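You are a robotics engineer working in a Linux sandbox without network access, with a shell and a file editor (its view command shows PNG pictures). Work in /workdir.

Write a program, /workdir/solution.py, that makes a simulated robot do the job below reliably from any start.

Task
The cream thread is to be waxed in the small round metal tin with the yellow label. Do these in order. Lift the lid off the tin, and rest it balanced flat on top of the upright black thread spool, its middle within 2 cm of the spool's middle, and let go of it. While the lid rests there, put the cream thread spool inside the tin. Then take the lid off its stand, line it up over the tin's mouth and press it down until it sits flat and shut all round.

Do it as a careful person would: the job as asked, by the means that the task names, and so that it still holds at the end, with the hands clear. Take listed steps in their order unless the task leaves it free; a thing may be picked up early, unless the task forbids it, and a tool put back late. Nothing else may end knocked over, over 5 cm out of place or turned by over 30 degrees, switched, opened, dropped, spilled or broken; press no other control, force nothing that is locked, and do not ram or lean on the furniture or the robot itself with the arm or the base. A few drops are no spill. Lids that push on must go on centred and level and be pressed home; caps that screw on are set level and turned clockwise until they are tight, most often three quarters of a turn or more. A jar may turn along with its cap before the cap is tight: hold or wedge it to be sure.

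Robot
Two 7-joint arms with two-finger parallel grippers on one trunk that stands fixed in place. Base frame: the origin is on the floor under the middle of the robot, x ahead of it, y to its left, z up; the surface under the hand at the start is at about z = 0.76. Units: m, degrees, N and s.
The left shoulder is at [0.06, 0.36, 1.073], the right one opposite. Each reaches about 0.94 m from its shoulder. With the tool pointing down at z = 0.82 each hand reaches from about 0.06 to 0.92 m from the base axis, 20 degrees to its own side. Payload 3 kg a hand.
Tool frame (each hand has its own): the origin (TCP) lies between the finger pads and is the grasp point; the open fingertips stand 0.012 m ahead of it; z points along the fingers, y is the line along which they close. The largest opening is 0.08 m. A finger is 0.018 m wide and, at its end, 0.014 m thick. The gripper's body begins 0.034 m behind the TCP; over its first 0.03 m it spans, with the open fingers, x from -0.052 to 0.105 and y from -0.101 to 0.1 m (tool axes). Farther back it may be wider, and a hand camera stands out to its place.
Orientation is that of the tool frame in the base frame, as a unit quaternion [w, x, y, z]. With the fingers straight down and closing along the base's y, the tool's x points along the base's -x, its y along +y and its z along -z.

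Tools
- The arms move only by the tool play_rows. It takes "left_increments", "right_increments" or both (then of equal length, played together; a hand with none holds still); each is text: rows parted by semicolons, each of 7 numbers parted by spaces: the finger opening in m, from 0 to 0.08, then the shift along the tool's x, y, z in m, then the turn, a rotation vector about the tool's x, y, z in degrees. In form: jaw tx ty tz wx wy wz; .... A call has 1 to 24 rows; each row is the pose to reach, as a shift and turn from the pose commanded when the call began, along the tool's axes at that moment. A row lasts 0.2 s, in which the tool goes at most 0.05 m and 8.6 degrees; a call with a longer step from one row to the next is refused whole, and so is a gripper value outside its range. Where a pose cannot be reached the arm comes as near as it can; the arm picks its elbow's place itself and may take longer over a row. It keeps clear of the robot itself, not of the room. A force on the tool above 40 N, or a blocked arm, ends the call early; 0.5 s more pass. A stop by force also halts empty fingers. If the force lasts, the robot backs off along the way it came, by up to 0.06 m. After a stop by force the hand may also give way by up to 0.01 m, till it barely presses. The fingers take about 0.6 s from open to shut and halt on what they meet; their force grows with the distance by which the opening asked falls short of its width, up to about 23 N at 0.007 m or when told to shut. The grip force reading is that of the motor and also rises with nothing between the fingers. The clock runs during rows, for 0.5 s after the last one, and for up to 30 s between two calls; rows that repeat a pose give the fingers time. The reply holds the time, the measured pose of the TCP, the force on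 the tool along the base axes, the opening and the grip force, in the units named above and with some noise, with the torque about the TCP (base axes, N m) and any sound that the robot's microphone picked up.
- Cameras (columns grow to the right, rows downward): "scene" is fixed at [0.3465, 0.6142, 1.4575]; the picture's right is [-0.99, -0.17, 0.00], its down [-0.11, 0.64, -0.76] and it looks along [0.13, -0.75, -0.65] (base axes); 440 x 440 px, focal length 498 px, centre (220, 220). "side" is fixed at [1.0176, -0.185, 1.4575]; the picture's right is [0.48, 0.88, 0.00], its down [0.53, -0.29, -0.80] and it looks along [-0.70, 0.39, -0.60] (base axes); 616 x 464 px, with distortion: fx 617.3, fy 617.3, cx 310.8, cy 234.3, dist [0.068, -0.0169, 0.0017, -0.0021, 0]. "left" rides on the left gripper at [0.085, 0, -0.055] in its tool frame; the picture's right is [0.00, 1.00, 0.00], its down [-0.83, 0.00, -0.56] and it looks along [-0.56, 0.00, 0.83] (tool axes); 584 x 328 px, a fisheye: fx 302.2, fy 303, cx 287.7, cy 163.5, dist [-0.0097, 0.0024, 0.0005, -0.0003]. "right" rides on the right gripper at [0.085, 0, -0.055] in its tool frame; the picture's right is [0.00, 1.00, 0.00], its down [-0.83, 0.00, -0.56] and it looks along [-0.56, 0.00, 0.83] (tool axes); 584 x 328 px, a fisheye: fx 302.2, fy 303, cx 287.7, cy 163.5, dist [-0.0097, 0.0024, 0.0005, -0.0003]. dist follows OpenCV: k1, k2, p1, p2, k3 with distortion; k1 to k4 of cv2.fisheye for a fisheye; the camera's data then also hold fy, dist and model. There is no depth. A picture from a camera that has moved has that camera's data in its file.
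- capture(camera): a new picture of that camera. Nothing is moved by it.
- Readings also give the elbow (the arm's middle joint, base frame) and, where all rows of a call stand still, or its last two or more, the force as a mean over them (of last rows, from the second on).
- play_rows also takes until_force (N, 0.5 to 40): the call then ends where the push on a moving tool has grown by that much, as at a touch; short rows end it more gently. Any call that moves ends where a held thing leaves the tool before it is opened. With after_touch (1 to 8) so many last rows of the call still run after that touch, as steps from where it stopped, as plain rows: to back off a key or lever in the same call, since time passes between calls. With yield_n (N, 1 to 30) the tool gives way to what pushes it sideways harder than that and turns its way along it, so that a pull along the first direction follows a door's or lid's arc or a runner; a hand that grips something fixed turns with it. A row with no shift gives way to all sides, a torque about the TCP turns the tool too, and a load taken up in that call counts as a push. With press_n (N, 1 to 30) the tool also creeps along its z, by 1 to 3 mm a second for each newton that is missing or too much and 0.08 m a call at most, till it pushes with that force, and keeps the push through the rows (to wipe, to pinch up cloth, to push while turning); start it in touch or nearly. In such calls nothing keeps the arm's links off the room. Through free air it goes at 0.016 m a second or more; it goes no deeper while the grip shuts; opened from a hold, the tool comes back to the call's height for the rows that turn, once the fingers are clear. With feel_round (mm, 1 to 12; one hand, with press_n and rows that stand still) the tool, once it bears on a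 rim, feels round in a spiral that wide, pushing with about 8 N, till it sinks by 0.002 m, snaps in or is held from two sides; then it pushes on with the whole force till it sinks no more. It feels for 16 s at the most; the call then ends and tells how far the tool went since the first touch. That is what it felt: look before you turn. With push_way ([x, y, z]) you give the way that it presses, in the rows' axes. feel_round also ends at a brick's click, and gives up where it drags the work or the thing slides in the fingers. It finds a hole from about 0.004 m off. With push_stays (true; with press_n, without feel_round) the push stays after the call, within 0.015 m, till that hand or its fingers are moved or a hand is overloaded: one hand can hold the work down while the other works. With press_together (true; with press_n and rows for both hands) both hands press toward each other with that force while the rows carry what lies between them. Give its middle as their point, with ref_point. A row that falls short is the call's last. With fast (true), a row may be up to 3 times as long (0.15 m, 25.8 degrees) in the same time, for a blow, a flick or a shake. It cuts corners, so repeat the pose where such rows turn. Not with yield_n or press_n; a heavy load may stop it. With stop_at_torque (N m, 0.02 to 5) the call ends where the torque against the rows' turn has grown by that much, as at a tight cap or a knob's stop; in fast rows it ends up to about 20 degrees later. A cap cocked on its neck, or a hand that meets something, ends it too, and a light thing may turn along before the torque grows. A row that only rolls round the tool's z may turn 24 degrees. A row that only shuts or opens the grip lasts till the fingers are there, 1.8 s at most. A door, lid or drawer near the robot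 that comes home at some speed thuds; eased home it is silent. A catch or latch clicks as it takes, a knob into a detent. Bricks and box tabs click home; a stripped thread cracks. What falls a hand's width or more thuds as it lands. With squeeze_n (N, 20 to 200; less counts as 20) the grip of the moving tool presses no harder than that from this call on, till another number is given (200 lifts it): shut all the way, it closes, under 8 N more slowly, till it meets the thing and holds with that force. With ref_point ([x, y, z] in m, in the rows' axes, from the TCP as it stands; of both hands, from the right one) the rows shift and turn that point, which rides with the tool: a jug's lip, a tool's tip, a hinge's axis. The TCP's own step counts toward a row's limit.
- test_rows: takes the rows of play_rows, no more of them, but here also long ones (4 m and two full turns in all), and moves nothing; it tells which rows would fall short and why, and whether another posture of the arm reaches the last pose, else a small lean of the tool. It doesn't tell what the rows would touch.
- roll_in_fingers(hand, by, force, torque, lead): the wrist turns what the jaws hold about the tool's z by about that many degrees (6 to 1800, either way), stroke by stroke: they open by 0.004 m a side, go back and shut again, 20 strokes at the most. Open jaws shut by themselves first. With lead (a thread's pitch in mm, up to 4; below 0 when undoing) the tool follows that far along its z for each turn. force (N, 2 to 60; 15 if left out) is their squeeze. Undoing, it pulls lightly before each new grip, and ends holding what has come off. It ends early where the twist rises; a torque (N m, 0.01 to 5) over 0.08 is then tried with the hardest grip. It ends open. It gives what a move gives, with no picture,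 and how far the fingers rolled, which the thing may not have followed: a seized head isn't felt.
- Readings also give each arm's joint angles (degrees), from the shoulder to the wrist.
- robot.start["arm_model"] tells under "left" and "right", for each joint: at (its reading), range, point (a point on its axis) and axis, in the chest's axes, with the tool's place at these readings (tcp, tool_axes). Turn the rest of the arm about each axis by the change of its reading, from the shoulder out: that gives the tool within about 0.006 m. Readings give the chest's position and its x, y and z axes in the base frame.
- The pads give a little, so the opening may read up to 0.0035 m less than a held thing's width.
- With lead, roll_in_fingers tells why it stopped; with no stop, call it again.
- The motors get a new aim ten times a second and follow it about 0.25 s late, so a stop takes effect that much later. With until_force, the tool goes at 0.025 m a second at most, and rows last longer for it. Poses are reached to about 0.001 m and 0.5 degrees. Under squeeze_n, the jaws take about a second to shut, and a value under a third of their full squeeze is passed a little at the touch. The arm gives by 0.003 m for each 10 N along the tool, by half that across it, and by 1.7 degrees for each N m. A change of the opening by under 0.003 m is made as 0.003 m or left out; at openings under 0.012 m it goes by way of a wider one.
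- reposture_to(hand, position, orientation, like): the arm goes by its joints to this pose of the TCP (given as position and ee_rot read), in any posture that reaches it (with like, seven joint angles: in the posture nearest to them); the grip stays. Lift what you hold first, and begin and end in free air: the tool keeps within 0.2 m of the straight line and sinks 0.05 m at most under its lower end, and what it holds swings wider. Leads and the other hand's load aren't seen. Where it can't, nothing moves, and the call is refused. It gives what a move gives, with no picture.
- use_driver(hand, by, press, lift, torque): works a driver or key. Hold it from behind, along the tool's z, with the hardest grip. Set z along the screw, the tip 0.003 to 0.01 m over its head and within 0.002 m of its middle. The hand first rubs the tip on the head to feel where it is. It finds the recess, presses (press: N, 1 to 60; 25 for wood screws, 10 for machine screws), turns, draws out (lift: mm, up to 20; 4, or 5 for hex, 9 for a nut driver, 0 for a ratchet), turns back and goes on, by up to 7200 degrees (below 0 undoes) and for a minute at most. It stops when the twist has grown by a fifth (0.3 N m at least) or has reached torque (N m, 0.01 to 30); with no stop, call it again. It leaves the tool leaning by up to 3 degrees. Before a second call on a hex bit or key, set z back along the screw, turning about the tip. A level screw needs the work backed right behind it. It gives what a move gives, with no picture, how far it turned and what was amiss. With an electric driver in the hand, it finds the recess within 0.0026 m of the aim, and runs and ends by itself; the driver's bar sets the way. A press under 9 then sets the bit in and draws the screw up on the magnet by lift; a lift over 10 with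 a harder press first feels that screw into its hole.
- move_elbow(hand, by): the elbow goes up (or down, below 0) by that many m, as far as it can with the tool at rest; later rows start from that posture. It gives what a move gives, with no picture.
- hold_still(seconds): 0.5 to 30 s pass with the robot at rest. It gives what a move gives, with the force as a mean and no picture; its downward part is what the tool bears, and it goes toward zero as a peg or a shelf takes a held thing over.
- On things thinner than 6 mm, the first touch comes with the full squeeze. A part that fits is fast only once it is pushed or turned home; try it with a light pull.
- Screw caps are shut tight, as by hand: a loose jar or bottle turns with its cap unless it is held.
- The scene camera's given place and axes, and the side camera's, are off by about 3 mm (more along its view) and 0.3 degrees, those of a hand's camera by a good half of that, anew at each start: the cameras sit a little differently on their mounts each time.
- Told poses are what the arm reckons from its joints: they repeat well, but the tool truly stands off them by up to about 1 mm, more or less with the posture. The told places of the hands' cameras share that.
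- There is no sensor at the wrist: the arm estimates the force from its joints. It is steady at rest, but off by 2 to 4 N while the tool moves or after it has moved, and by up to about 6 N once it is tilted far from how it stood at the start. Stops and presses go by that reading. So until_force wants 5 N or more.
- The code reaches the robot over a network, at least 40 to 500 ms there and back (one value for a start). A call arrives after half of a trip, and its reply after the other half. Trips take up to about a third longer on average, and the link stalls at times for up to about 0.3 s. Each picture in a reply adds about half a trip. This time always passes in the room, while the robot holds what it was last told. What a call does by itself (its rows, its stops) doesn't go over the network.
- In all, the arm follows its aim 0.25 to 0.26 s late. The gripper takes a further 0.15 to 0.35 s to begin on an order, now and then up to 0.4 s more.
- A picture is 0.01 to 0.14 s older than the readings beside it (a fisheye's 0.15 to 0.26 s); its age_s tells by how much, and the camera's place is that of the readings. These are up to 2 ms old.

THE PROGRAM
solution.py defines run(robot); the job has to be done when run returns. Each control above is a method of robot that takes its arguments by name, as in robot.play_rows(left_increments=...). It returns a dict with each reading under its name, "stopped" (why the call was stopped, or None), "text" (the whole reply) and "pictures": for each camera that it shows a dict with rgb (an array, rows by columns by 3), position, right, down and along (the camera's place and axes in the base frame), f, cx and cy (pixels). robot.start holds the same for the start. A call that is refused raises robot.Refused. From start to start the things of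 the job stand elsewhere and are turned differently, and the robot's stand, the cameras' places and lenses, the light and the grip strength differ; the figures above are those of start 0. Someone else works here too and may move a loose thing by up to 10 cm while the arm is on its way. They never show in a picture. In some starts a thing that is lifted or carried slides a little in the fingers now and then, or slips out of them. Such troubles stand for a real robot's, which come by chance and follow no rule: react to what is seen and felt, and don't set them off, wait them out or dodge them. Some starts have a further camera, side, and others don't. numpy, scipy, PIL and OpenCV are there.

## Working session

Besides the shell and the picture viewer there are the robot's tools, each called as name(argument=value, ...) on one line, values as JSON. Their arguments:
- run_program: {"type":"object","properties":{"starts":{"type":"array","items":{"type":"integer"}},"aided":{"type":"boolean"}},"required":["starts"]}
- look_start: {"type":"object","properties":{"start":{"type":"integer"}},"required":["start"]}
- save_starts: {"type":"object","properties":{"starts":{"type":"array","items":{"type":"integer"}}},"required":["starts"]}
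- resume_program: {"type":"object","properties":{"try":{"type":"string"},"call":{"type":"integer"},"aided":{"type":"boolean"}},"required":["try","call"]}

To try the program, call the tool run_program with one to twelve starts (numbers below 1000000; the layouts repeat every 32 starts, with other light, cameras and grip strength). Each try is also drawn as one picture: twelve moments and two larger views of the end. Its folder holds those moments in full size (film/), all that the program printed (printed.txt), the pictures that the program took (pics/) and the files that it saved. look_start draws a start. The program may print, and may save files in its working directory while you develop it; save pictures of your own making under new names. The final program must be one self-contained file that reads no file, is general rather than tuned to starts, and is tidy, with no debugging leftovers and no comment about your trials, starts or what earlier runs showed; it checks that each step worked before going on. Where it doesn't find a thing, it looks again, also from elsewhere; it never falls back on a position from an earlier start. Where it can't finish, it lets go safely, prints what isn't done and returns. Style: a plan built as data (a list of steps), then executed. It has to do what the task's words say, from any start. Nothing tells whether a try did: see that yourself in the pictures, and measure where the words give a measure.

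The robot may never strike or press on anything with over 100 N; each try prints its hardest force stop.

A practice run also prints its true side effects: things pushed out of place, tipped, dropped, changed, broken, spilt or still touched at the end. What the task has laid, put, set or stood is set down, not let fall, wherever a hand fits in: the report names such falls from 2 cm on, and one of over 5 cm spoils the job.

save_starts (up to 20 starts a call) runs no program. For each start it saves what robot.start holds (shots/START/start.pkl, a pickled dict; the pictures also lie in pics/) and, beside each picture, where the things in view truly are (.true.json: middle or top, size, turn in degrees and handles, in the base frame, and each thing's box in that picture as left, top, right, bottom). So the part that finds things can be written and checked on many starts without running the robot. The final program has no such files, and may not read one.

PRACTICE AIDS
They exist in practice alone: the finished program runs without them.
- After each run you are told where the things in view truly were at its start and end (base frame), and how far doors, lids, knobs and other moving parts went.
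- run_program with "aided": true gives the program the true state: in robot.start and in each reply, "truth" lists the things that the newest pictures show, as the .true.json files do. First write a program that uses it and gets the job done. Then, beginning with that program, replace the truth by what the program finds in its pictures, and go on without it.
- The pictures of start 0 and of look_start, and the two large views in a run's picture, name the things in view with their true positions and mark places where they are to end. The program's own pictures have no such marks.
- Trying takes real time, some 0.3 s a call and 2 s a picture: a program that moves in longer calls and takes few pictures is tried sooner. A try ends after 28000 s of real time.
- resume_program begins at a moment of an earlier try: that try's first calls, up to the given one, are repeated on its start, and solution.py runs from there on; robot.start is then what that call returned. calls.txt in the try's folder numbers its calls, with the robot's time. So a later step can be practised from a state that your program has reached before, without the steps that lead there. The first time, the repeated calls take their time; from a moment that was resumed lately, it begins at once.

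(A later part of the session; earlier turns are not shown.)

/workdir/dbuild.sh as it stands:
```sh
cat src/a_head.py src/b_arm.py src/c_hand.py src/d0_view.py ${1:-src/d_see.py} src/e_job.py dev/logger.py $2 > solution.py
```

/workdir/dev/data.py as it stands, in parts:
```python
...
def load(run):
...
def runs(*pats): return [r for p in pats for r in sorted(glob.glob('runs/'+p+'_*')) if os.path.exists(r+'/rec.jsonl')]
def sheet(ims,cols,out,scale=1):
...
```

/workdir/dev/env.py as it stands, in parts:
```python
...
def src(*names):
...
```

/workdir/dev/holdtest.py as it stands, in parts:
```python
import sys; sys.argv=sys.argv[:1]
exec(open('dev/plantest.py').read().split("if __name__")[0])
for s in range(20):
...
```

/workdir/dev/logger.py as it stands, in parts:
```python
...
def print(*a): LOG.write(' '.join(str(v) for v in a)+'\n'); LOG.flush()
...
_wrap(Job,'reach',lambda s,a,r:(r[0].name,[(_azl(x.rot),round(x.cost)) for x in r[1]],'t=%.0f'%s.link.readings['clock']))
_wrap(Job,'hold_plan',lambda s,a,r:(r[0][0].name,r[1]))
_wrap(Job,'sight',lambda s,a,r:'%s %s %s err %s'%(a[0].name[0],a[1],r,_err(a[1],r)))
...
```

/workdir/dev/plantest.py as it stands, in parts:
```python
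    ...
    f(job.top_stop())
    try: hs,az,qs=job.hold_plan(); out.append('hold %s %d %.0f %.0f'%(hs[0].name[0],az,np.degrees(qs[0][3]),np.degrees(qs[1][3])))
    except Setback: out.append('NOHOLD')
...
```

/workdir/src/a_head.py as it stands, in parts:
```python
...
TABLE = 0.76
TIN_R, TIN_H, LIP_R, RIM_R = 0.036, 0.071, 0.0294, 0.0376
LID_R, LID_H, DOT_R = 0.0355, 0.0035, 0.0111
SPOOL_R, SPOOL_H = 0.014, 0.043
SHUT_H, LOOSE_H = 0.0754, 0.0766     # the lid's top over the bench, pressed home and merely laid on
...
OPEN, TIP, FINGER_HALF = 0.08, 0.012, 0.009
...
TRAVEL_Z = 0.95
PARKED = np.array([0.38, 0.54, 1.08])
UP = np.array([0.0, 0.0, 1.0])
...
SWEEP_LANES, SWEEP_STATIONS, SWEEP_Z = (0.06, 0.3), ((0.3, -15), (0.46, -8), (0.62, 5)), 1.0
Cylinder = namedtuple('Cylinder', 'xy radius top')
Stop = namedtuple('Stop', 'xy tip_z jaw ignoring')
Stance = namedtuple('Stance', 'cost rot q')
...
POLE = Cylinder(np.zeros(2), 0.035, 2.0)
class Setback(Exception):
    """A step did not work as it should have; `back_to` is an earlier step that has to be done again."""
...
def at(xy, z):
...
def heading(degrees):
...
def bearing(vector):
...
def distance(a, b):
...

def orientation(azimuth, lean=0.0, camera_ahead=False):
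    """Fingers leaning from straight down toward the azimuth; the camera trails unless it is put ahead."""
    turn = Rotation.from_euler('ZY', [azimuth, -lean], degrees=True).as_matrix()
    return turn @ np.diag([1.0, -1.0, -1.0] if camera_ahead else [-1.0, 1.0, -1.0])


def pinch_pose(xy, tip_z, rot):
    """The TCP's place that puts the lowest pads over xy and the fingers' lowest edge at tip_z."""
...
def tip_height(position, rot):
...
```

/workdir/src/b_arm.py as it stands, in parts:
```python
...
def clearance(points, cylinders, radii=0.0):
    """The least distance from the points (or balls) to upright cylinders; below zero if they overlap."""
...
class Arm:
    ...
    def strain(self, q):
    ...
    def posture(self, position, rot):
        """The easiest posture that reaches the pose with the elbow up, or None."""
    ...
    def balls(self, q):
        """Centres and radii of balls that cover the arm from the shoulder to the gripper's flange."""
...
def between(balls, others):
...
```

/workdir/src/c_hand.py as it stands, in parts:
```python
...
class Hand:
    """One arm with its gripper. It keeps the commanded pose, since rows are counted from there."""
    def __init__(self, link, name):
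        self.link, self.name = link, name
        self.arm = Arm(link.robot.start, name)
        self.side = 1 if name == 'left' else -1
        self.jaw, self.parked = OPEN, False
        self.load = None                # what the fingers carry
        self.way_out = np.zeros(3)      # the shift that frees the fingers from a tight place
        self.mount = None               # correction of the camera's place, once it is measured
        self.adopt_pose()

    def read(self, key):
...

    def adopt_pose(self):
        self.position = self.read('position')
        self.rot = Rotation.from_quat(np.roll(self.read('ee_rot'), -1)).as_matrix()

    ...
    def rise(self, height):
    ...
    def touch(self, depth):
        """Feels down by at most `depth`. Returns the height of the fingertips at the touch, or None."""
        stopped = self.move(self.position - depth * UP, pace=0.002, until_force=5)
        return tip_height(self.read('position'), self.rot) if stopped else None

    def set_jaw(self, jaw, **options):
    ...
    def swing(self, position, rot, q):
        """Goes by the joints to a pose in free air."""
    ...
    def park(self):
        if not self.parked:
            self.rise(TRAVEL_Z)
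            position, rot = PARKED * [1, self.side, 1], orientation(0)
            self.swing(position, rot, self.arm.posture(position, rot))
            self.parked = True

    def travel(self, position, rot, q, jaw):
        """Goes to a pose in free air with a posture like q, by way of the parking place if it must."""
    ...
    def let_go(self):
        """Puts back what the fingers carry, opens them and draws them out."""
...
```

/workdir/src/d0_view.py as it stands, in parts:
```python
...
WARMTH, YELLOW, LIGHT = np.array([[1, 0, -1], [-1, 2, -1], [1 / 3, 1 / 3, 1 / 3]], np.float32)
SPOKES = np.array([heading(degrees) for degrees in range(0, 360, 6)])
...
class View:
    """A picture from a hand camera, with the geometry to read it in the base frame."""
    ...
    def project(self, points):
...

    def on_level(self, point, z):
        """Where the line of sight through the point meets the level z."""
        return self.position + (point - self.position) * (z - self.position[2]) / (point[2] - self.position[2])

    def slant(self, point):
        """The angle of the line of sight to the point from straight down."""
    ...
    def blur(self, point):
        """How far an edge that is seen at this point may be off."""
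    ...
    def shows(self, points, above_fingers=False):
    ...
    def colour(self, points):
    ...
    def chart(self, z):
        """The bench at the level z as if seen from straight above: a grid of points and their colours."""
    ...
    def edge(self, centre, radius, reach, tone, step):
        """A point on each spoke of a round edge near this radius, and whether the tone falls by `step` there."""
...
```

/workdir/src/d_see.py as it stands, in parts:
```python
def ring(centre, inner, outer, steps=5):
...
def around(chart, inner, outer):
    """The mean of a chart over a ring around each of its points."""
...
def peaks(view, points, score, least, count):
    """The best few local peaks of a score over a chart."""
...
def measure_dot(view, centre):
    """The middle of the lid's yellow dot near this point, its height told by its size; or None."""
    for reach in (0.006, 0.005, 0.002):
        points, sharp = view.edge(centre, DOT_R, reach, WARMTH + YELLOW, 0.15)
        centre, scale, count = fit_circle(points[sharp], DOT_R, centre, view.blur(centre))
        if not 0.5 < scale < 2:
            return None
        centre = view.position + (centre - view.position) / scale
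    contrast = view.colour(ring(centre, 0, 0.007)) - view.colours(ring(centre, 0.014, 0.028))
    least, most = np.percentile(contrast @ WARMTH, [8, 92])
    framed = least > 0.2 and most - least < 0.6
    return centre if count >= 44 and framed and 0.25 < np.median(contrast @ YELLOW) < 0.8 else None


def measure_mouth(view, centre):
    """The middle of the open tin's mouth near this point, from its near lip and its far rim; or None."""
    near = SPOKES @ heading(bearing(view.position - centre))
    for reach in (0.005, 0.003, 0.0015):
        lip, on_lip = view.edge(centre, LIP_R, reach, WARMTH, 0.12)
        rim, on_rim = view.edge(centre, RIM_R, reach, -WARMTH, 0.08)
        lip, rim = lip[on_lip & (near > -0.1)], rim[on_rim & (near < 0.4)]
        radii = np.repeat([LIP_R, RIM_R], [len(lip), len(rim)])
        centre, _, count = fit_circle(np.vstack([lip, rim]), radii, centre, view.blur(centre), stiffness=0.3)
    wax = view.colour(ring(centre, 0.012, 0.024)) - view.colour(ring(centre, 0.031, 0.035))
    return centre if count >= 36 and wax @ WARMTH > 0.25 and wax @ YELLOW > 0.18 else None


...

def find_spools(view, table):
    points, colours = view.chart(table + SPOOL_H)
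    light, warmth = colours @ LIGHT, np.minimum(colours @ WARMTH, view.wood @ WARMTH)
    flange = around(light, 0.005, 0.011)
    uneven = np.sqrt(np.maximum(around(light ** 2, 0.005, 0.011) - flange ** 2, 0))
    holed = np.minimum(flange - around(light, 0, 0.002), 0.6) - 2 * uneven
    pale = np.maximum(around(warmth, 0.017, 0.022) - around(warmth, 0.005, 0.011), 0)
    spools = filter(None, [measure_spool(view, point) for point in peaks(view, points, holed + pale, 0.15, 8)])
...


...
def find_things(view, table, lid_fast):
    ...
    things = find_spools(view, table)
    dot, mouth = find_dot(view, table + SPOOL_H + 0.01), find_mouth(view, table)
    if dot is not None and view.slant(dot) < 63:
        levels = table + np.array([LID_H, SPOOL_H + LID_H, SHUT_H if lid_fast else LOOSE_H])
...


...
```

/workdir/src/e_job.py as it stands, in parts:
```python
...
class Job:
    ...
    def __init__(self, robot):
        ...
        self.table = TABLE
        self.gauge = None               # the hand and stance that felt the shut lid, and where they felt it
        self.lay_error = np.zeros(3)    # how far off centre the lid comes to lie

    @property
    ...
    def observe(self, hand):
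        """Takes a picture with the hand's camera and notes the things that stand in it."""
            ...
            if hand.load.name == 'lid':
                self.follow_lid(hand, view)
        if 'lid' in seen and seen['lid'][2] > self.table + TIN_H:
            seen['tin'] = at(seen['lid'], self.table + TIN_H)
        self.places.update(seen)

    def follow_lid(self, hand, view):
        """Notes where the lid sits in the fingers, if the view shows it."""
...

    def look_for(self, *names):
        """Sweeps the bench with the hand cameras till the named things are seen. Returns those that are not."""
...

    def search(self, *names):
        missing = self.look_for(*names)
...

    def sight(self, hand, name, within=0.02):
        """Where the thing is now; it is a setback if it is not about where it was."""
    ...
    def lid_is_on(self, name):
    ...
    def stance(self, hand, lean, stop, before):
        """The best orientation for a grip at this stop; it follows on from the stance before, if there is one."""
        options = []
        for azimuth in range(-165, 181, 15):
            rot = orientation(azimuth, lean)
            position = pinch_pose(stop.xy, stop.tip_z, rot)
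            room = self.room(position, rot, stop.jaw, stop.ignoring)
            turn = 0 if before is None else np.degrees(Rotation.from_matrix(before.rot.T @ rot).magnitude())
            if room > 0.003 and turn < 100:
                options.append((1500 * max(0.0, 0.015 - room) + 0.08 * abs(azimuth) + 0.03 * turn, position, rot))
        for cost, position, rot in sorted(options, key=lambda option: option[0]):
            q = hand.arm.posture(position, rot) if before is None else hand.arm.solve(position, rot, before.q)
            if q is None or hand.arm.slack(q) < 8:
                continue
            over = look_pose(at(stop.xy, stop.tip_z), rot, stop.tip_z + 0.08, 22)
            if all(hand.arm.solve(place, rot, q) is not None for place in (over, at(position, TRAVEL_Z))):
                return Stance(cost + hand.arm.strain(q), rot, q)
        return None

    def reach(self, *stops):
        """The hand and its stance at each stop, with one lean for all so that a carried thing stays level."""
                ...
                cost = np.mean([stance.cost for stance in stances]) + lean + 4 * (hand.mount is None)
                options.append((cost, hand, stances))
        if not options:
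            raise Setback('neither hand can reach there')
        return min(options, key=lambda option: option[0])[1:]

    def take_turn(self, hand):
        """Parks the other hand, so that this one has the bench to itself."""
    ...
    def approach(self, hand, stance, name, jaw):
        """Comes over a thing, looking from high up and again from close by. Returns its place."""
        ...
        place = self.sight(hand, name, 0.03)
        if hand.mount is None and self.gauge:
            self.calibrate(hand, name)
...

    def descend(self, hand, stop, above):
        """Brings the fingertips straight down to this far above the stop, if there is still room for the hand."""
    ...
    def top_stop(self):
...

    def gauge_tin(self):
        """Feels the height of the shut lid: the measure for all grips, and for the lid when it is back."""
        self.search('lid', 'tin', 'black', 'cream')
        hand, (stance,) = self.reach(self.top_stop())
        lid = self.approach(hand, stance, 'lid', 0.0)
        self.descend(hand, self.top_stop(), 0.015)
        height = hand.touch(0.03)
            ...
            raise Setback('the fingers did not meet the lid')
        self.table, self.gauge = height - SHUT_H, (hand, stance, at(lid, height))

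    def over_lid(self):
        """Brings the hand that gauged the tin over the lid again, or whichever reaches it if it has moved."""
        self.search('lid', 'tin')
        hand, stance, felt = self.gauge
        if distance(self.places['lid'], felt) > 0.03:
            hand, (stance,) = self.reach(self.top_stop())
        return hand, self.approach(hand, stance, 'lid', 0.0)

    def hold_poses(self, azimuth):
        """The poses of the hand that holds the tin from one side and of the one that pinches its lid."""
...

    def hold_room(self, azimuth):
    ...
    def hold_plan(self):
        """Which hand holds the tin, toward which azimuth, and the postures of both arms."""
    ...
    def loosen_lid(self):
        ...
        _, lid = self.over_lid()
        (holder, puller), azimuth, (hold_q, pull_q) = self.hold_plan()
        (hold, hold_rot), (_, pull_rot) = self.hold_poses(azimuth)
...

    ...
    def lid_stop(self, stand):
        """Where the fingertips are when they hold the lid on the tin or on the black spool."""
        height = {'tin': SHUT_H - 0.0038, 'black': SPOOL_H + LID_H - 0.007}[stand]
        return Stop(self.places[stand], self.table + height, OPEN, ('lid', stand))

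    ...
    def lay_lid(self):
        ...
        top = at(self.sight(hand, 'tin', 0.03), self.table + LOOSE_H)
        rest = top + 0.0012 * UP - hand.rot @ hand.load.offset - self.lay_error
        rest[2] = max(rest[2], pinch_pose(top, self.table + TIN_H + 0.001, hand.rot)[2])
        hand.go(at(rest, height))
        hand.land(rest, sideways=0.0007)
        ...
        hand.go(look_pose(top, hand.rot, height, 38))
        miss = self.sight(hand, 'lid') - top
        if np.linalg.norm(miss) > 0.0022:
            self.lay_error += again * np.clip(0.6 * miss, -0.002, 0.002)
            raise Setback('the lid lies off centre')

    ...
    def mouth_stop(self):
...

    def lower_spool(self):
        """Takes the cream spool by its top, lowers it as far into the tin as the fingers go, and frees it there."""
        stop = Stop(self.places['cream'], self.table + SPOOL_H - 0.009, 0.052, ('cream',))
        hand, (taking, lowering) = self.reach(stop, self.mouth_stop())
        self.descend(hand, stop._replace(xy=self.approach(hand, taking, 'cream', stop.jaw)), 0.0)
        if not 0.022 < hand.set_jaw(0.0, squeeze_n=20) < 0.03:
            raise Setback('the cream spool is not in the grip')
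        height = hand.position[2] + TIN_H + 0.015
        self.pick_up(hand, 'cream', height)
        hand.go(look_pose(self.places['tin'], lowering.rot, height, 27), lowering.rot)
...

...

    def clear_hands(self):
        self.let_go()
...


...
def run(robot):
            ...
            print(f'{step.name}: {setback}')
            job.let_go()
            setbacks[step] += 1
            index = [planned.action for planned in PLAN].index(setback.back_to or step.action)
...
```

View /workdir/m.png

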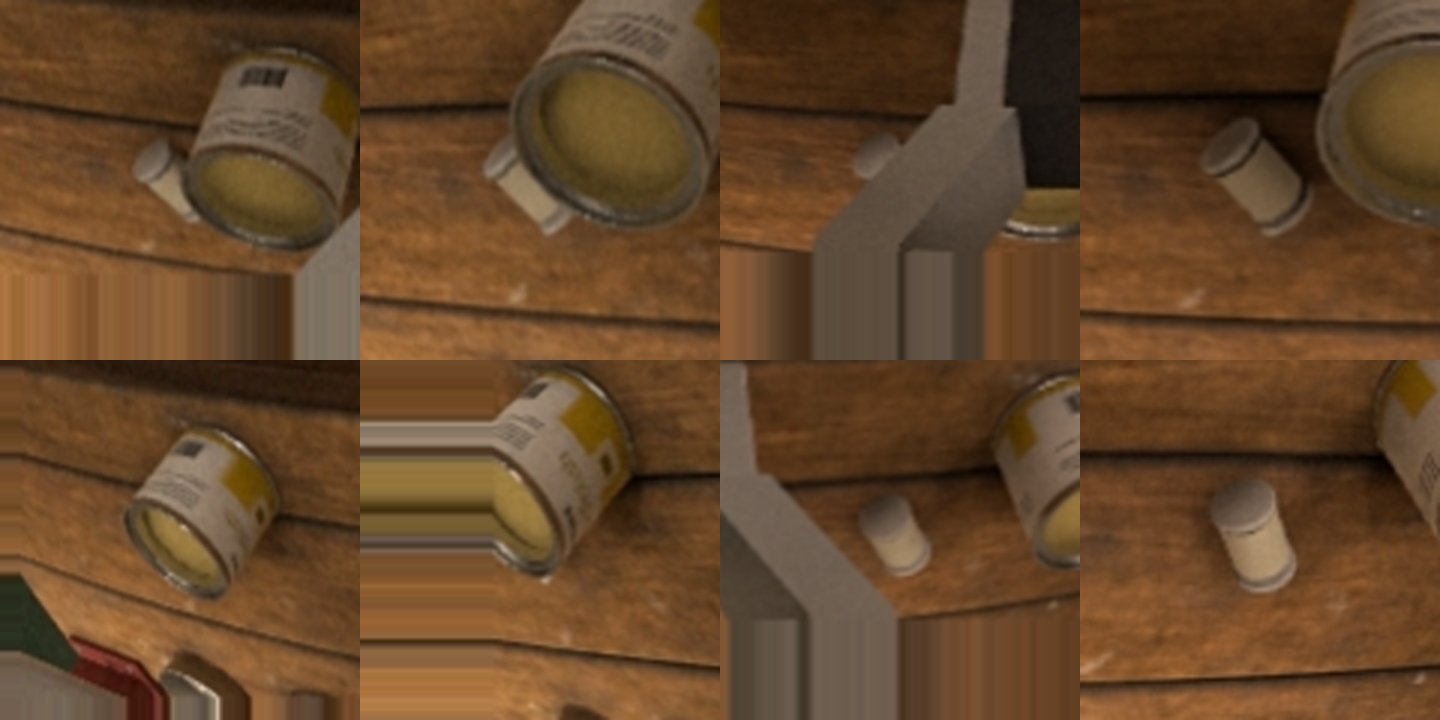

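```bash
cd /workdir && python - <<'E'
import re
def sub(s,a,b):
    assert s.count(a)==1,(s.count(a),a)
    return s.replace(a,b)
s=open('src/a_head.py').read()
s=sub(s,"TIN_R, TIN_H, LIP_R, RIM_R = 0.036, 0.071, 0.0294, 0.0376\n","TIN_R, TIN_H = 0.036, 0.071\nLIP_R, LIP_Z, RIM_R, RIM_Z = 0.0293, -0.0018, 0.0368, 0.0016     # the mouth's inner and outer edge, from the tin's top\n")
s=sub(s,"Stop = namedtuple('Stop', 'xy tip_z jaw ignoring')","Stop = namedtuple('Stop', 'xy tip_z jaw ignoring azimuths', defaults=[range(-165, 181, 15)])")
s=sub(s,"def orientation(",'''def angle_between(rot, other):
    return np.degrees(Rotation.from_matrix(rot.T @ other).magnitude())


def orientation(''')
open('src/a_head.py','w').write(s)

s=open('src/d_see.py').read()
a=s.index("    contrast = view.colour(ring(centre, 0, 0.007))"); b=s.index("def measure_mouth")
s=s[:a]+'''    contrast = view.colour(ring(centre, 0, 0.007)) - view.colours(ring(centre, 0.014, 0.028))
    least, usual, most = np.percentile(contrast @ WARMTH, [8, 50, 92])
    yellow = np.median(contrast @ YELLOW)
    if np.linalg.norm(centre - view.position) < 0.26:   # close by, the shape is proof enough even in glare
        return centre if count >= 44 and usual > 0.2 and 0.1 < yellow < 0.8 else None
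    return centre if count >= 44 and least > 0.2 and most - least < 0.6 and 0.25 < yellow < 0.8 else None


'''+s[b:]
s=sub(s,"view.edge(centre, LIP_R,","view.edge(centre + LIP_Z * UP, LIP_R,")
s=sub(s,"view.edge(centre, RIM_R,","view.edge(centre + RIM_Z * UP, RIM_R,")
s=sub(s,"if dot is not None and view.slant(dot) < 63:","if dot is not None and view.slant(dot) < 63 and view.shows(dot, above_fingers=True):")
s=sub(s,"def find_spools(",'''def measure_lying_spool(view, centre):
    """The middle and the heading of a pale spool that lies on its side near this point, by its outline; or None."""
    rims = np.vstack([SPOOL_R * SPOKES[::2] + end * SPOOL_H / 2 * UP for end in (-1, 1)])

    def misses(guess):
        solid = at(guess, centre[2]) + Rotation.from_euler('ZY', [guess[2], 90], degrees=True).apply(rims)
        outline = np.max(view.on_level(solid, centre[2]) @ SPOKES.T, axis=0)
        return np.arctan(np.max(points @ SPOKES.T - outline, axis=1) / slack)

    points, sharp = view.edge(centre, 0.026, 0.015, -WARMTH, 0.15)
    points, slack = points[sharp], 0.001 + view.blur(centre)
    if len(points) < 40:
        return None
    fit = min((least_squares(misses, np.r_[centre[:2], yaw], x_scale=[0.001, 0.001, 5], max_nfev=25)
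               for yaw in (0, 60, 120)), key=lambda fit: fit.cost)
    middle = at(fit.x, centre[2])
    thread = view.colour(ring(middle, 0, 0.006)) - view.wood
    if np.sum(np.abs(fit.fun) < np.pi / 4) < 44 or thread @ WARMTH > -0.2 or thread @ LIGHT < -0.3:
        return None
    return (middle, fit.x[2]) if view.shows(ring(middle, 0.03, 0.03, 1), above_fingers=True).all() else None


def find_lying_spool(view, table):
    points, colours = view.chart(table + SPOOL_R)
    warmth = np.minimum(colours @ WARMTH, view.wood @ WARMTH)
    score = around(warmth, 0.032, 0.04) - around(warmth, 0, 0.016)
    spools = (measure_lying_spool(view, point) for point in peaks(view, points, score, 0.15, 6))
    return next(filter(None, spools), None)


def find_spools(''')
open('src/d_see.py','w').write(s)

s=open('src/d0_view.py').read()
s=sub(s,'''    def on_level(self, point, z):
        """Where the line of sight through the point meets the level z."""
        return self.position + (point - self.position) * (z - self.position[2]) / (point[2] - self.position[2])
''','''    def on_level(self, points, z):
        """Where the lines of sight through the points meet the level z."""
        sights = points - self.position
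        return self.position + sights * (z - self.position[2]) / sights[..., 2:]
''')
open('src/d0_view.py','w').write(s)

s=open('src/c_hand.py').read()
s=sub(s,'''        """Feels down by at most `depth`. Returns the height of the fingertips at the touch, or None."""
        stopped = self.move(self.position - depth * UP, pace=0.002, until_force=5)
        return tip_height(self.read('position'), self.rot) if stopped else None
''','''        """Feels down by at most `depth`. Returns the fingertips' height at a touch that is felt twice, or None."""
        floor, felt = self.position - depth * UP, np.inf
        while self.move(floor, pace=0.002, until_force=5):
            height = tip_height(self.position, self.rot)
            if height > felt - 0.0005:
                return felt
            felt = height
        return None
''')
s=sub(s,'''        self.mount = None  ''','''        self.aim = None                 # the pose to which it last travelled
        self.doubts = []                # such poses from which something has gone wrong
        self.mount = None  ''')
s=sub(s,'''    def adopt_pose(self):''','''    def doubt(self, position, rot):
        """A cost for poses like those from which something has gone wrong."""
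        return sum(8 * max(0.0, 1 - angle_between(rot, doubted) / 45)
                   for place, doubted in self.doubts if distance(place, position) < 0.12)

    def adopt_pose(self):''')
s=sub(s,'''        self.rise(TRAVEL_Z)
        near =''','''        self.aim = position, rot
        self.rise(TRAVEL_Z)
        near =''')
s=sub(s,'''            position, rot = PARKED * [1, self.side, 1], orientation(0)
            self.swing(position, rot, self.arm.posture(position, rot))
''','''            self.swing(*self.parking)
''')
s=sub(s,'''        self.jaw, self.parked = OPEN, False
''','''        position, rot = PARKED * [1, self.side, 1], orientation(0)
        self.parking = position, rot, self.arm.posture(position, rot)
        self.jaw, self.parked = OPEN, False
''')
open('src/c_hand.py','w').write(s)

s=open('src/e_job.py').read()
s=sub(s,'''        self.gauge = None               # the hand and stance that felt the shut lid, and where they felt it
        self.lay_error = np.zeros(3)    # how far off centre the lid comes to lie
''','''        self.spool_heading = 0.0        # of the cream spool, if it lies on its side
        self.gauger = None              # the hand that felt the height of the shut lid
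''')
s=sub(s,'''                self.follow_lid(hand, view)
''','''                self.follow_lid(hand, view)
        elif 'cream' not in seen and 'cream' not in self.places:
            lying = find_lying_spool(view, self.table)
            if lying:
                seen['cream'], self.spool_heading = lying[0] + SPOOL_R * UP, lying[1]
''')
a=s.index("    def look_for("); b=s.index("    def search(")
s=s[:a]+'''    def outlooks(self):
        """Poses for a search: above where the hands are, then along lanes over the whole bench."""
        for hand in self.hands:
            if hand.aim and not hand.parked:
                yield [(hand, at(hand.position + back * hand.rot[:, 0], SWEEP_Z), hand.rot) for back in (0.0, 0.12)]
        for lane, hand in itertools.product(SWEEP_LANES, self.hands):
            yield [(hand, np.array([x, hand.side * lane, SWEEP_Z]), orientation(0, lean)) for x, lean in SWEEP_STATIONS]

    def look_for(self, *names):
        """Searches with the hand cameras till the named things are seen. Returns those that are not."""
        for outlooks in self.outlooks():
            if all(name in self.places for name in names):
                break
            for hand, position, rot in outlooks:
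                q = hand.arm.posture(position, rot)
                if q is not None:
                    self.take_turn(hand).travel(position, rot, q, jaw=0.0)
                    self.observe(hand)
        return [name for name in names if name not in self.places]

'''+s[b:]
s=sub(s,"for azimuth in range(-165, 181, 15):","for azimuth in stop.azimuths:")
s=sub(s,"np.degrees(Rotation.from_matrix(before.rot.T @ rot).magnitude())","angle_between(before.rot, rot)")
s=sub(s,'''                options.append((1500 * max(0.0, 0.015 - room) + 0.08 * abs(azimuth) + 0.03 * turn, position, rot))
''','''                cost = 1500 * max(0.0, 0.015 - room) + 0.08 * abs(azimuth) + 0.03 * turn + hand.doubt(position, rot)
                options.append((cost, position, rot))
''')
s=sub(s,"def reach(self, *stops):","def reach(self, *stops, favourite=None):")
s=sub(s,'''                options.append((cost, hand, stances))
''','''                options.append((cost + 30 * (favourite not in (None, hand)), hand, stances))
''')
s=sub(s,"if hand.mount is None and self.gauge:","if hand.mount is None and self.gauger:")
s=sub(s,"        lid = self.approach(hand, stance, 'lid', 0.0)\n        self.descend(hand, self.top_stop(), 0.015)","        self.approach(hand, stance, 'lid', 0.0)\n        self.descend(hand, self.top_stop(), 0.015)")
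s=sub(s,"self.table, self.gauge = height - SHUT_H, (hand, stance, at(lid, height))","self.table, self.gauger = height - SHUT_H, hand")
a=s.index("    def over_lid("); b=s.index("    def hold_poses(")
s=s[:a]+s[b:]
s=sub(s,'''    def gauge_tin(self):''','''    def over_lid(self):
        """Brings a hand with shut fingers over the lid, the one that gauged it if that can be."""
        self.search('lid', 'tin')
        hand, (stance,) = self.reach(self.top_stop(), favourite=self.gauger)
        return hand, self.approach(hand, stance, 'lid', 0.0)

    def gauge_tin(self):''')
s=sub(s,'''        hand, (stance,) = self.reach(self.top_stop())
        self.approach(hand, stance, 'lid', 0.0)
''','''        hand, _ = self.over_lid()
''')
a=s.index("        options = []\n        for hands, azimuth"); b=s.index("        if not options:\n            raise Setback('there is no room to hold")
s=s[:a]+'''        options = []
        for (holder, puller), azimuth in itertools.product((self.hands, self.hands[::-1]), range(-135, 136, 15)):
            room, (hold, pull) = self.hold_room(azimuth), self.hold_poses(azimuth)
            hold_q = holder.arm.posture(*hold) if room > 0.003 else None
            pull_q = puller.arm.posture(*pull) if hold_q is not None else None
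            if pull_q is None:
                continue
            holding, pulling = holder.arm.balls(hold_q), puller.arm.balls(pull_q)
            space = min(between(holding, pulling), between(holding, puller.arm.balls(puller.parking[2])) - 0.05,
                        *(clearance(centres, [POLE], radii) for centres, radii in (holding, pulling)))
            if space > 0.02:
                cost = (holder.arm.strain(hold_q) + puller.arm.strain(pull_q) + holder.doubt(*hold) + puller.doubt(*pull)
                        + 300 * max(0.0, 0.08 - space) + 1500 * max(0.0, 0.012 - room)
                        + 30 * max(0.0, 0.2 - heading(azimuth)[0]))
                options.append((cost, holder, puller, azimuth, hold_q, pull_q))
'''+s[b:]
s=sub(s,"(holder, puller), azimuth, (hold_q, pull_q) = self.hold_plan()","holder, puller, azimuth, hold_q, pull_q = self.hold_plan()")
s=sub(s,"{'tin': SHUT_H - 0.0038, 'black': SPOOL_H + LID_H - 0.007}[stand]","{'tin': LOOSE_H, 'black': SPOOL_H + LID_H}[stand] - 0.005")
s=sub(s,'''        self.search('lid', 'tin')
        again = self.lid_is_on('tin')
''','')
s=sub(s,'''        rest = top + 0.0012 * UP - hand.rot @ hand.load.offset - self.lay_error
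        rest[2] = max(rest[2], pinch_pose(top, self.table + TIN_H + 0.001, hand.rot)[2])
''','''        rest = top + 0.0025 * UP - hand.rot @ hand.load.offset
''')
s=sub(s,'''        miss = self.sight(hand, 'lid') - top
        if np.linalg.norm(miss) > 0.0022:
            self.lay_error += again * np.clip(0.6 * miss, -0.002, 0.002)
''','''        if distance(self.sight(hand, 'lid'), top) > 0.0022:
''')
s=sub(s,'''    def lower_spool(self):
        """Takes the cream spool by its top, lowers it as far into the tin as the fingers go, and frees it there."""
        stop = Stop(self.places['cream'], self.table + SPOOL_H - 0.009, 0.052, ('cream',))
        hand, (taking, lowering) = self.reach(stop, self.mouth_stop())
        self.descend(hand, stop._replace(xy=self.approach(hand, taking, 'cream', stop.jaw)), 0.0)
        if not 0.022 < hand.set_jaw(0.0, squeeze_n=20) < 0.03:
            raise Setback('the cream spool is not in the grip')
        height = hand.position[2] + TIN_H + 0.015
''','''    def spool_stop(self):
        """Where the fingertips are when they hold the cream spool: by its top, or across it if it lies."""
        spool = self.places['cream']
        if spool[2] > self.table + 0.035:
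            return Stop(spool, spool[2] - 0.009, 0.052, ('cream',))
        azimuths = (self.spool_heading + np.array([-10, 0, 10, 170, 180, 190]) + 180) % 360 - 180
        return Stop(spool, self.table + 0.009, 0.052, ('cream',), azimuths)

    def lower_spool(self):
        """Takes the cream spool, lowers it as far into the tin as the fingers go, and frees it there."""
        hand, (taking, lowering) = self.reach(self.spool_stop(), self.mouth_stop())
        self.approach(hand, taking, 'cream', 0.052)
        stop = self.spool_stop()
        if min(abs((bearing(-hand.rot[:, 0]) - azimuth + 180) % 360 - 180) for azimuth in stop.azimuths) > 10:
            raise Setback('the cream spool lies another way than it seemed')
        self.descend(hand, stop, 0.0)
        if not 0.02 < hand.set_jaw(0.0, squeeze_n=20) < 0.031:
            raise Setback('the cream spool is not in the grip')
        height = hand.position[2] + TIN_H + 0.015
''')
s=sub(s,'''    def clear_hands(self):''','''    def recover(self):
        """After a setback: lets go safely, and takes against the poses that led to it."""
        for hand in self.hands:
            if hand.aim and not hand.parked:
                hand.doubts.append(hand.aim)
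        self.let_go()

    def clear_hands(self):''')
s=sub(s,"            job.let_go()\n","            job.recover()\n")
open('src/e_job.py','w').write(s)

s=open('dev/logger.py').read()
s=s.replace("(r[0][0].name,r[1])","(r[0].name,r[2])")
s+='''
TR=open('trace.txt','w')
_move=Hand.move
def move(self,position=None,rot=None,*a,**k):
    goal=self.position if position is None else np.asarray(position)
    r=_move(self,position,rot,*a,**k); f=_sys._getframe(1); tags=[]
    while f and len(tags)<3 and f.f_code.co_name!='run':
        if f.f_code.co_name not in('g','go'): tags.append(f.f_code.co_name)
        f=f.f_back
    R=Rotation.from_quat(np.roll(self.read('ee_rot'), -1)).as_matrix()
    TR.write('%.1f %s %s %s miss %s %.1f q %s F %s gap %.4f %s\\n'%(self.link.readings['clock'],self.name[0],'/'.join(tags[:2]),goal,((self.read('position')-goal)*1000).round(1),angle_between(R,self.rot),self.read('joint angles').round(),self.read('force').round(),self.gap,'STOP' if r else '')); TR.flush()
    return r
Hand.move=move
'''
open('dev/logger.py','w').write(s)
s=open('dev/plantest.py').read()
s=s.replace("hs,az,qs=job.hold_plan(); out.append('hold %s %d %.0f %.0f'%(hs[0].name[0],az,","h,p,az,*qs=job.hold_plan(); out.append('hold %s %d %.0f %.0f'%(h.name[0],az,")
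open('dev/plantest.py','w').write(s)
E
OMP_NUM_THREADS=1 python dev/plantest.py | tail -20 | cut -c1-120 & OMP_NUM_THREADS=1 python dev/evalsee.py 029,030 | cut -c1-150; wait
cat > dev/evallie.py <<'E'
exec(open('dev/env.py').read()); exec(src('a_head','d0_view','d_see'))
D=[r for x in runs(*sys.argv[1].split(',')) for r in load(x)]; step=int(sys.argv[2]); ims=[]; T=[]
for k,r in enumerate(D):
    c=r['truth'].get('cream'); lying=c and c['tilt']>60 and c['tilt']<120 and c['centre'][2]<.776
    if not lying and (k%step or r['carry']): continue
    v=View(r['pic'],None if r.get('mount') is None else np.array(r['mount'])); t=time.time(); f=find_lying_spool(v,.76); T.append(time.time()-t)
    vis=lying and v.shows(ring(np.array(c['centre']),.03,.03,1),True).all() and distance(c['centre'],v.position)<.45
    if f and lying and distance(f[0],c['centre'])<.02: print('ok',r['file'],((f[0]-c['centre'])*1000).round(1),round(f[1])%180,c['yaw']%180); continue
    if f and 'cream' in find_spools(v,.76): continue
    if f or vis:
        p=f[0] if f else np.array(c['centre']); print('FALSE' if f else 'miss',r['file'],p); u=v.project(p)
        ims.append(cv2.resize(cv2.getRectSubPix(r['pic']['rgb'],(120,120),(float(u[0]),float(u[1]))),None,fx=2,fy=2,interpolation=cv2.INTER_CUBIC))
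print(len(T),np.mean(T),np.max(T))
if ims: sheet(ims[:24],6,'m2.png')
E
OMP_NUM_THREADS=1 python dev/evallie.py 030 2
```

```text
0 [0.462 0.019] l[(0,0)]4/132 hold r 0 133 103 r[(0,0),(0,0)]6/127 l[(-90,0),(0,0)]11/131 r[(0,0),(0,0)]6/127 1.1s
1 [ 0.38  -0.211] l[(0,0)]6/103 hold l -15 113 139 l[(0,0),(0,0)]15/147 l[(15,0),(0,0)]7/112 l[(0,0),(0,0)]15/141 2.7s
2 [ 0.277 -0.112] l[(0,0)]6/134 hold r 105 145 138 l[(0,0),(0,0)]17/149 l[(0,0),(0,0)]7/133 l[(0,0),(0,0)]16/149 4.1s
3 [ 0.373 -0.031] l[(0,0)]6/137 hold l 15 133 117 l[(0,0),(0,0)]8/140 l[(0,0),(0,0)]6/137 l[(0,0),(0,0)]7/140 1.3s
4 [0.44 0.01] l[(0,0)]4/134 hold r 0 137 106 l[(0,0),(0,0)]4/134 l[(0,0),(0,0)]6/134 l[(0,0),(0,0)]5/134 1.5s
5 [ 0.419 -0.105] l[(0,0)]5/119 hold l -15 128 125 l[(0,0),(0,0)]18/149 l[(30,0),(0,0)]11/119 l[(0,0),(0,0)]17/144 1.6s
6 [0.412 0.071] r[(0,0)]5/126 hold r 0 130 119 r[(0,0),(0,0)]7/126 l[(0,0),(0,0)]14/146 r[(0,0),(0,0)]7/126 2.4s
7 [ 0.437 -0.074] l[(0,0)]5/122 hold l -15 131 119 r[(0,0),(0,0)]11/143 l[(0,0),(0,0)]7/122 r[(0,0),(0,0)]11/143 2.2s
8 [ 0.36  -0.011] l[(0,0)]11/142 hold l 15 137 117 r[(0,0),(0,0)]14/140 l[(0,0),(0,0)]11/142 r[(0,0),(0,0)]14/145 1.6s
9 [0.428 0.003] l[(0,0)]5/135 hold r -15 133 102 r[(0,0),(0,0)]6/134 l[(0,0),(0,0)]6/135 r[(0,0),(0,0)]6/134 2.4s
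10 [ 0.309 -0.057] l[(0,0)]10/140 hold r -30 143 109 r[(0,0),(0,0)]25/152 l[(0,0),(0,0)]10/140 r[(0,14),(-75,14)]35/149 
11 [ 0.367 -0.051] l[(0,0)]5/135 hold l 15 130 121 l[(0,0),(0,0)]19/151 l[(-45,0),(0,0)]8/135 l[(0,0),(0,0)]18/151 2.0s
12 [0.292 0.008] r[(0,0)]18/144 hold l 30 136 120 r[(0,0),(0,0)]18/144 r[(0,0),(0,0)]19/150 r[(0,0),(0,0)]19/150 1.6s
13 [ 0.315 -0.095] l[(0,0)]6/133 hold l 15 125 135 l[(0,14),(90,14)]36/151 l[(0,0),(0,0)]6/133 l[(0,0),(0,0)]25/152 4.3s
14 [ 0.438 -0.073] l[(0,0)]5/122 hold l -15 131 119 r[(0,0),(0,0)]10/142 l[(0,0),(0,0)]6/122 r[(0,0),(0,0)]10/142 1.4s
15 [ 0.659 -0.178] r[(0,0)]3/110 hold r 75 114 69 l[(0,14),(0,14)]6/87 r[(0,14),(0,14)]5/119 l[(0,14),(0,14)]6/87 3.7s
16 [ 0.553 -0.175] r[(0,0)]3/132 hold r 75 134 98 r[(0,0),(0,0)]6/132 r[(0,0),(0,0)]5/132 r[(0,0),(0,0)]6/132 1.1s
17 [ 0.359 -0.148] l[(0,0)]6/119 hold l -30 129 144 r[(-75,14),(0,14)]34/153 l[(0,0),(0,0)]6/119 r[(0,25),(-75,25)]38/15
18 [ 0.421 -0.071] l[(0,0)]5/125 hold l 0 129 117 l[(0,0),(0,0)]19/151 l[(-30,0),(0,0)]15/139 r[(0,0),(0,0)]13/145 1.1s
19 [ 0.704 -0.08 ] r[(0,0)]4/90 hold r 75 101 73 l[(0,14),(0,14)]17/75 r[(-60,0),(0,0)]26/89 l[(0,14),(0,14)]17/75 1.4s
time 0.19029934452130245 0.3137319087982178
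lid 386 mean [-0.676 -0.055 -0.048] sd [1.213 1.355 0.58 ] max [5.157 5.046 1.6  ]
tin 386 mean [-0.588 -0.039 -0.   ] sd [1.386 1.444 0.   ] max [5.157 5.046 0.   ]
black 143 mean [-0.899 -1.783  0.   ] sd [1.44  2.027 0.   ] max [5.473 6.478 0.   ]
brown 111 mean [0.394 0.428 0.   ] sd [1.302 2.338 0.   ] max [3.8 6.4 0. ]
cream 229 mean [-0.822 -0.082  0.   ] sd [1.555 1.662 0.   ] max [5.398 6.224 0.   ]
Counter({'miss cream': 4, 'miss tin': 2, 'FALSE tin': 2, 'miss black': 1})
0 runs/030_start0/pics/038_left.png miss cream [ 0.457 -0.058  0.803] []
1 runs/030_start0/pics/117_right.png miss cream [ 0.457 -0.058  0.803] []
2 runs/030_start0/pics/163_left.png miss tin [0.462 0.018 0.831] []
3 runs/030_start10/pics/011_left.png miss cream [ 0.397 -0.01   0.803] []
4 runs/030_start12/pics/011_left.png miss cream [0.441 0.039 0.803] []
5 runs/030_start19/pics/391_right.png FALSE tin [ 0.695 -0.089  0.831] []
6 runs/030_start19/pics/449_right.png FALSE tin [ 0.695 -0.09   0.831] []
7 runs/030_start6/pics/155_left.png miss tin [0.412 0.074 0.831] []
8 runs/030_start6/pics/215_right.png miss black [0.372 0.26  0.803] []
miss runs/030_start19/pics/181_left.png [ 0.768 -0.162  0.774]
ok runs/030_start19/pics/195_right.png [ 1.4 -0.1  0. ] 30 119.0
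miss runs/030_start19/pics/215_right.png [ 0.768 -0.162  0.774]
ok runs/030_start19/pics/219_right.png [1.1 0.1 0. ] 18 119.0
miss runs/030_start19/pics/222_right.png [ 0.768 -0.162  0.774]
FALSE runs/030_start19/pics/238_left.png [ 0.595 -0.319  0.774]
miss runs/030_start19/pics/242_left.png [ 0.768 -0.162  0.774]
ok runs/030_start19/pics/256_right.png [ 1.3 -0.1  0. ] 30 119.0
ok runs/030_start19/pics/276_right.png [1.6 0.3 0. ] 30 119.0
ok runs/030_start19/pics/280_right.png [ 1.4 -0.2  0. ] 18 119.0
miss runs/030_start19/pics/283_right.png [ 0.768 -0.162  0.774]
miss runs/030_start19/pics/303_left.png [ 0.768 -0.162  0.774]
ok runs/030_start19/pics/316_right.png [ 1.4 -0.5  0. ] 30 119.0
miss runs/030_start19/pics/335_right.png [ 0.768 -0.162  0.774]
ok runs/030_start19/pics/340_right.png [ 1.3 -0.6  0. ] 30 119.0
ok runs/030_start19/pics/343_right.png [ 2.1 -0.5  0. ] 30 119.0
FALSE runs/030_start19/pics/358_left.png [ 0.595 -0.319  0.774]
miss runs/030_start19/pics/362_left.png [ 0.768 -0.162  0.774]
ok runs/030_start19/pics/376_right.png [ 2.8 -1.3  0. ] 24 119.0
ok runs/030_start19/pics/395_right.png [2.9 0.6 0. ] 30 119.0
ok runs/030_start19/pics/399_right.png [1.  0.2 0. ] 18 119.0
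ok runs/030_start19/pics/402_right.png [ 2.2 -0.6  0. ] 30 119.0
FALSE runs/030_start19/pics/417_left.png [ 0.595 -0.319  0.774]
miss runs/030_start19/pics/421_left.png [ 0.768 -0.162  0.774]
ok runs/030_start19/pics/435_right.png [ 1.8 -0.5  0. ] 18 119.0
miss runs/030_start19/pics/453_right.png [ 0.768 -0.162  0.774]
miss runs/030_start19/pics/458_right.png [ 0.768 -0.162  0.774]
miss runs/030_start19/pics/461_right.png [ 0.768 -0.162  0.774]
FALSE runs/030_start6/pics/212_right.png [0.385 0.3   0.774]
FALSE runs/030_start6/pics/236_right.png [0.386 0.3   0.774]
240 0.06500140130519867 0.12265563011169434
```

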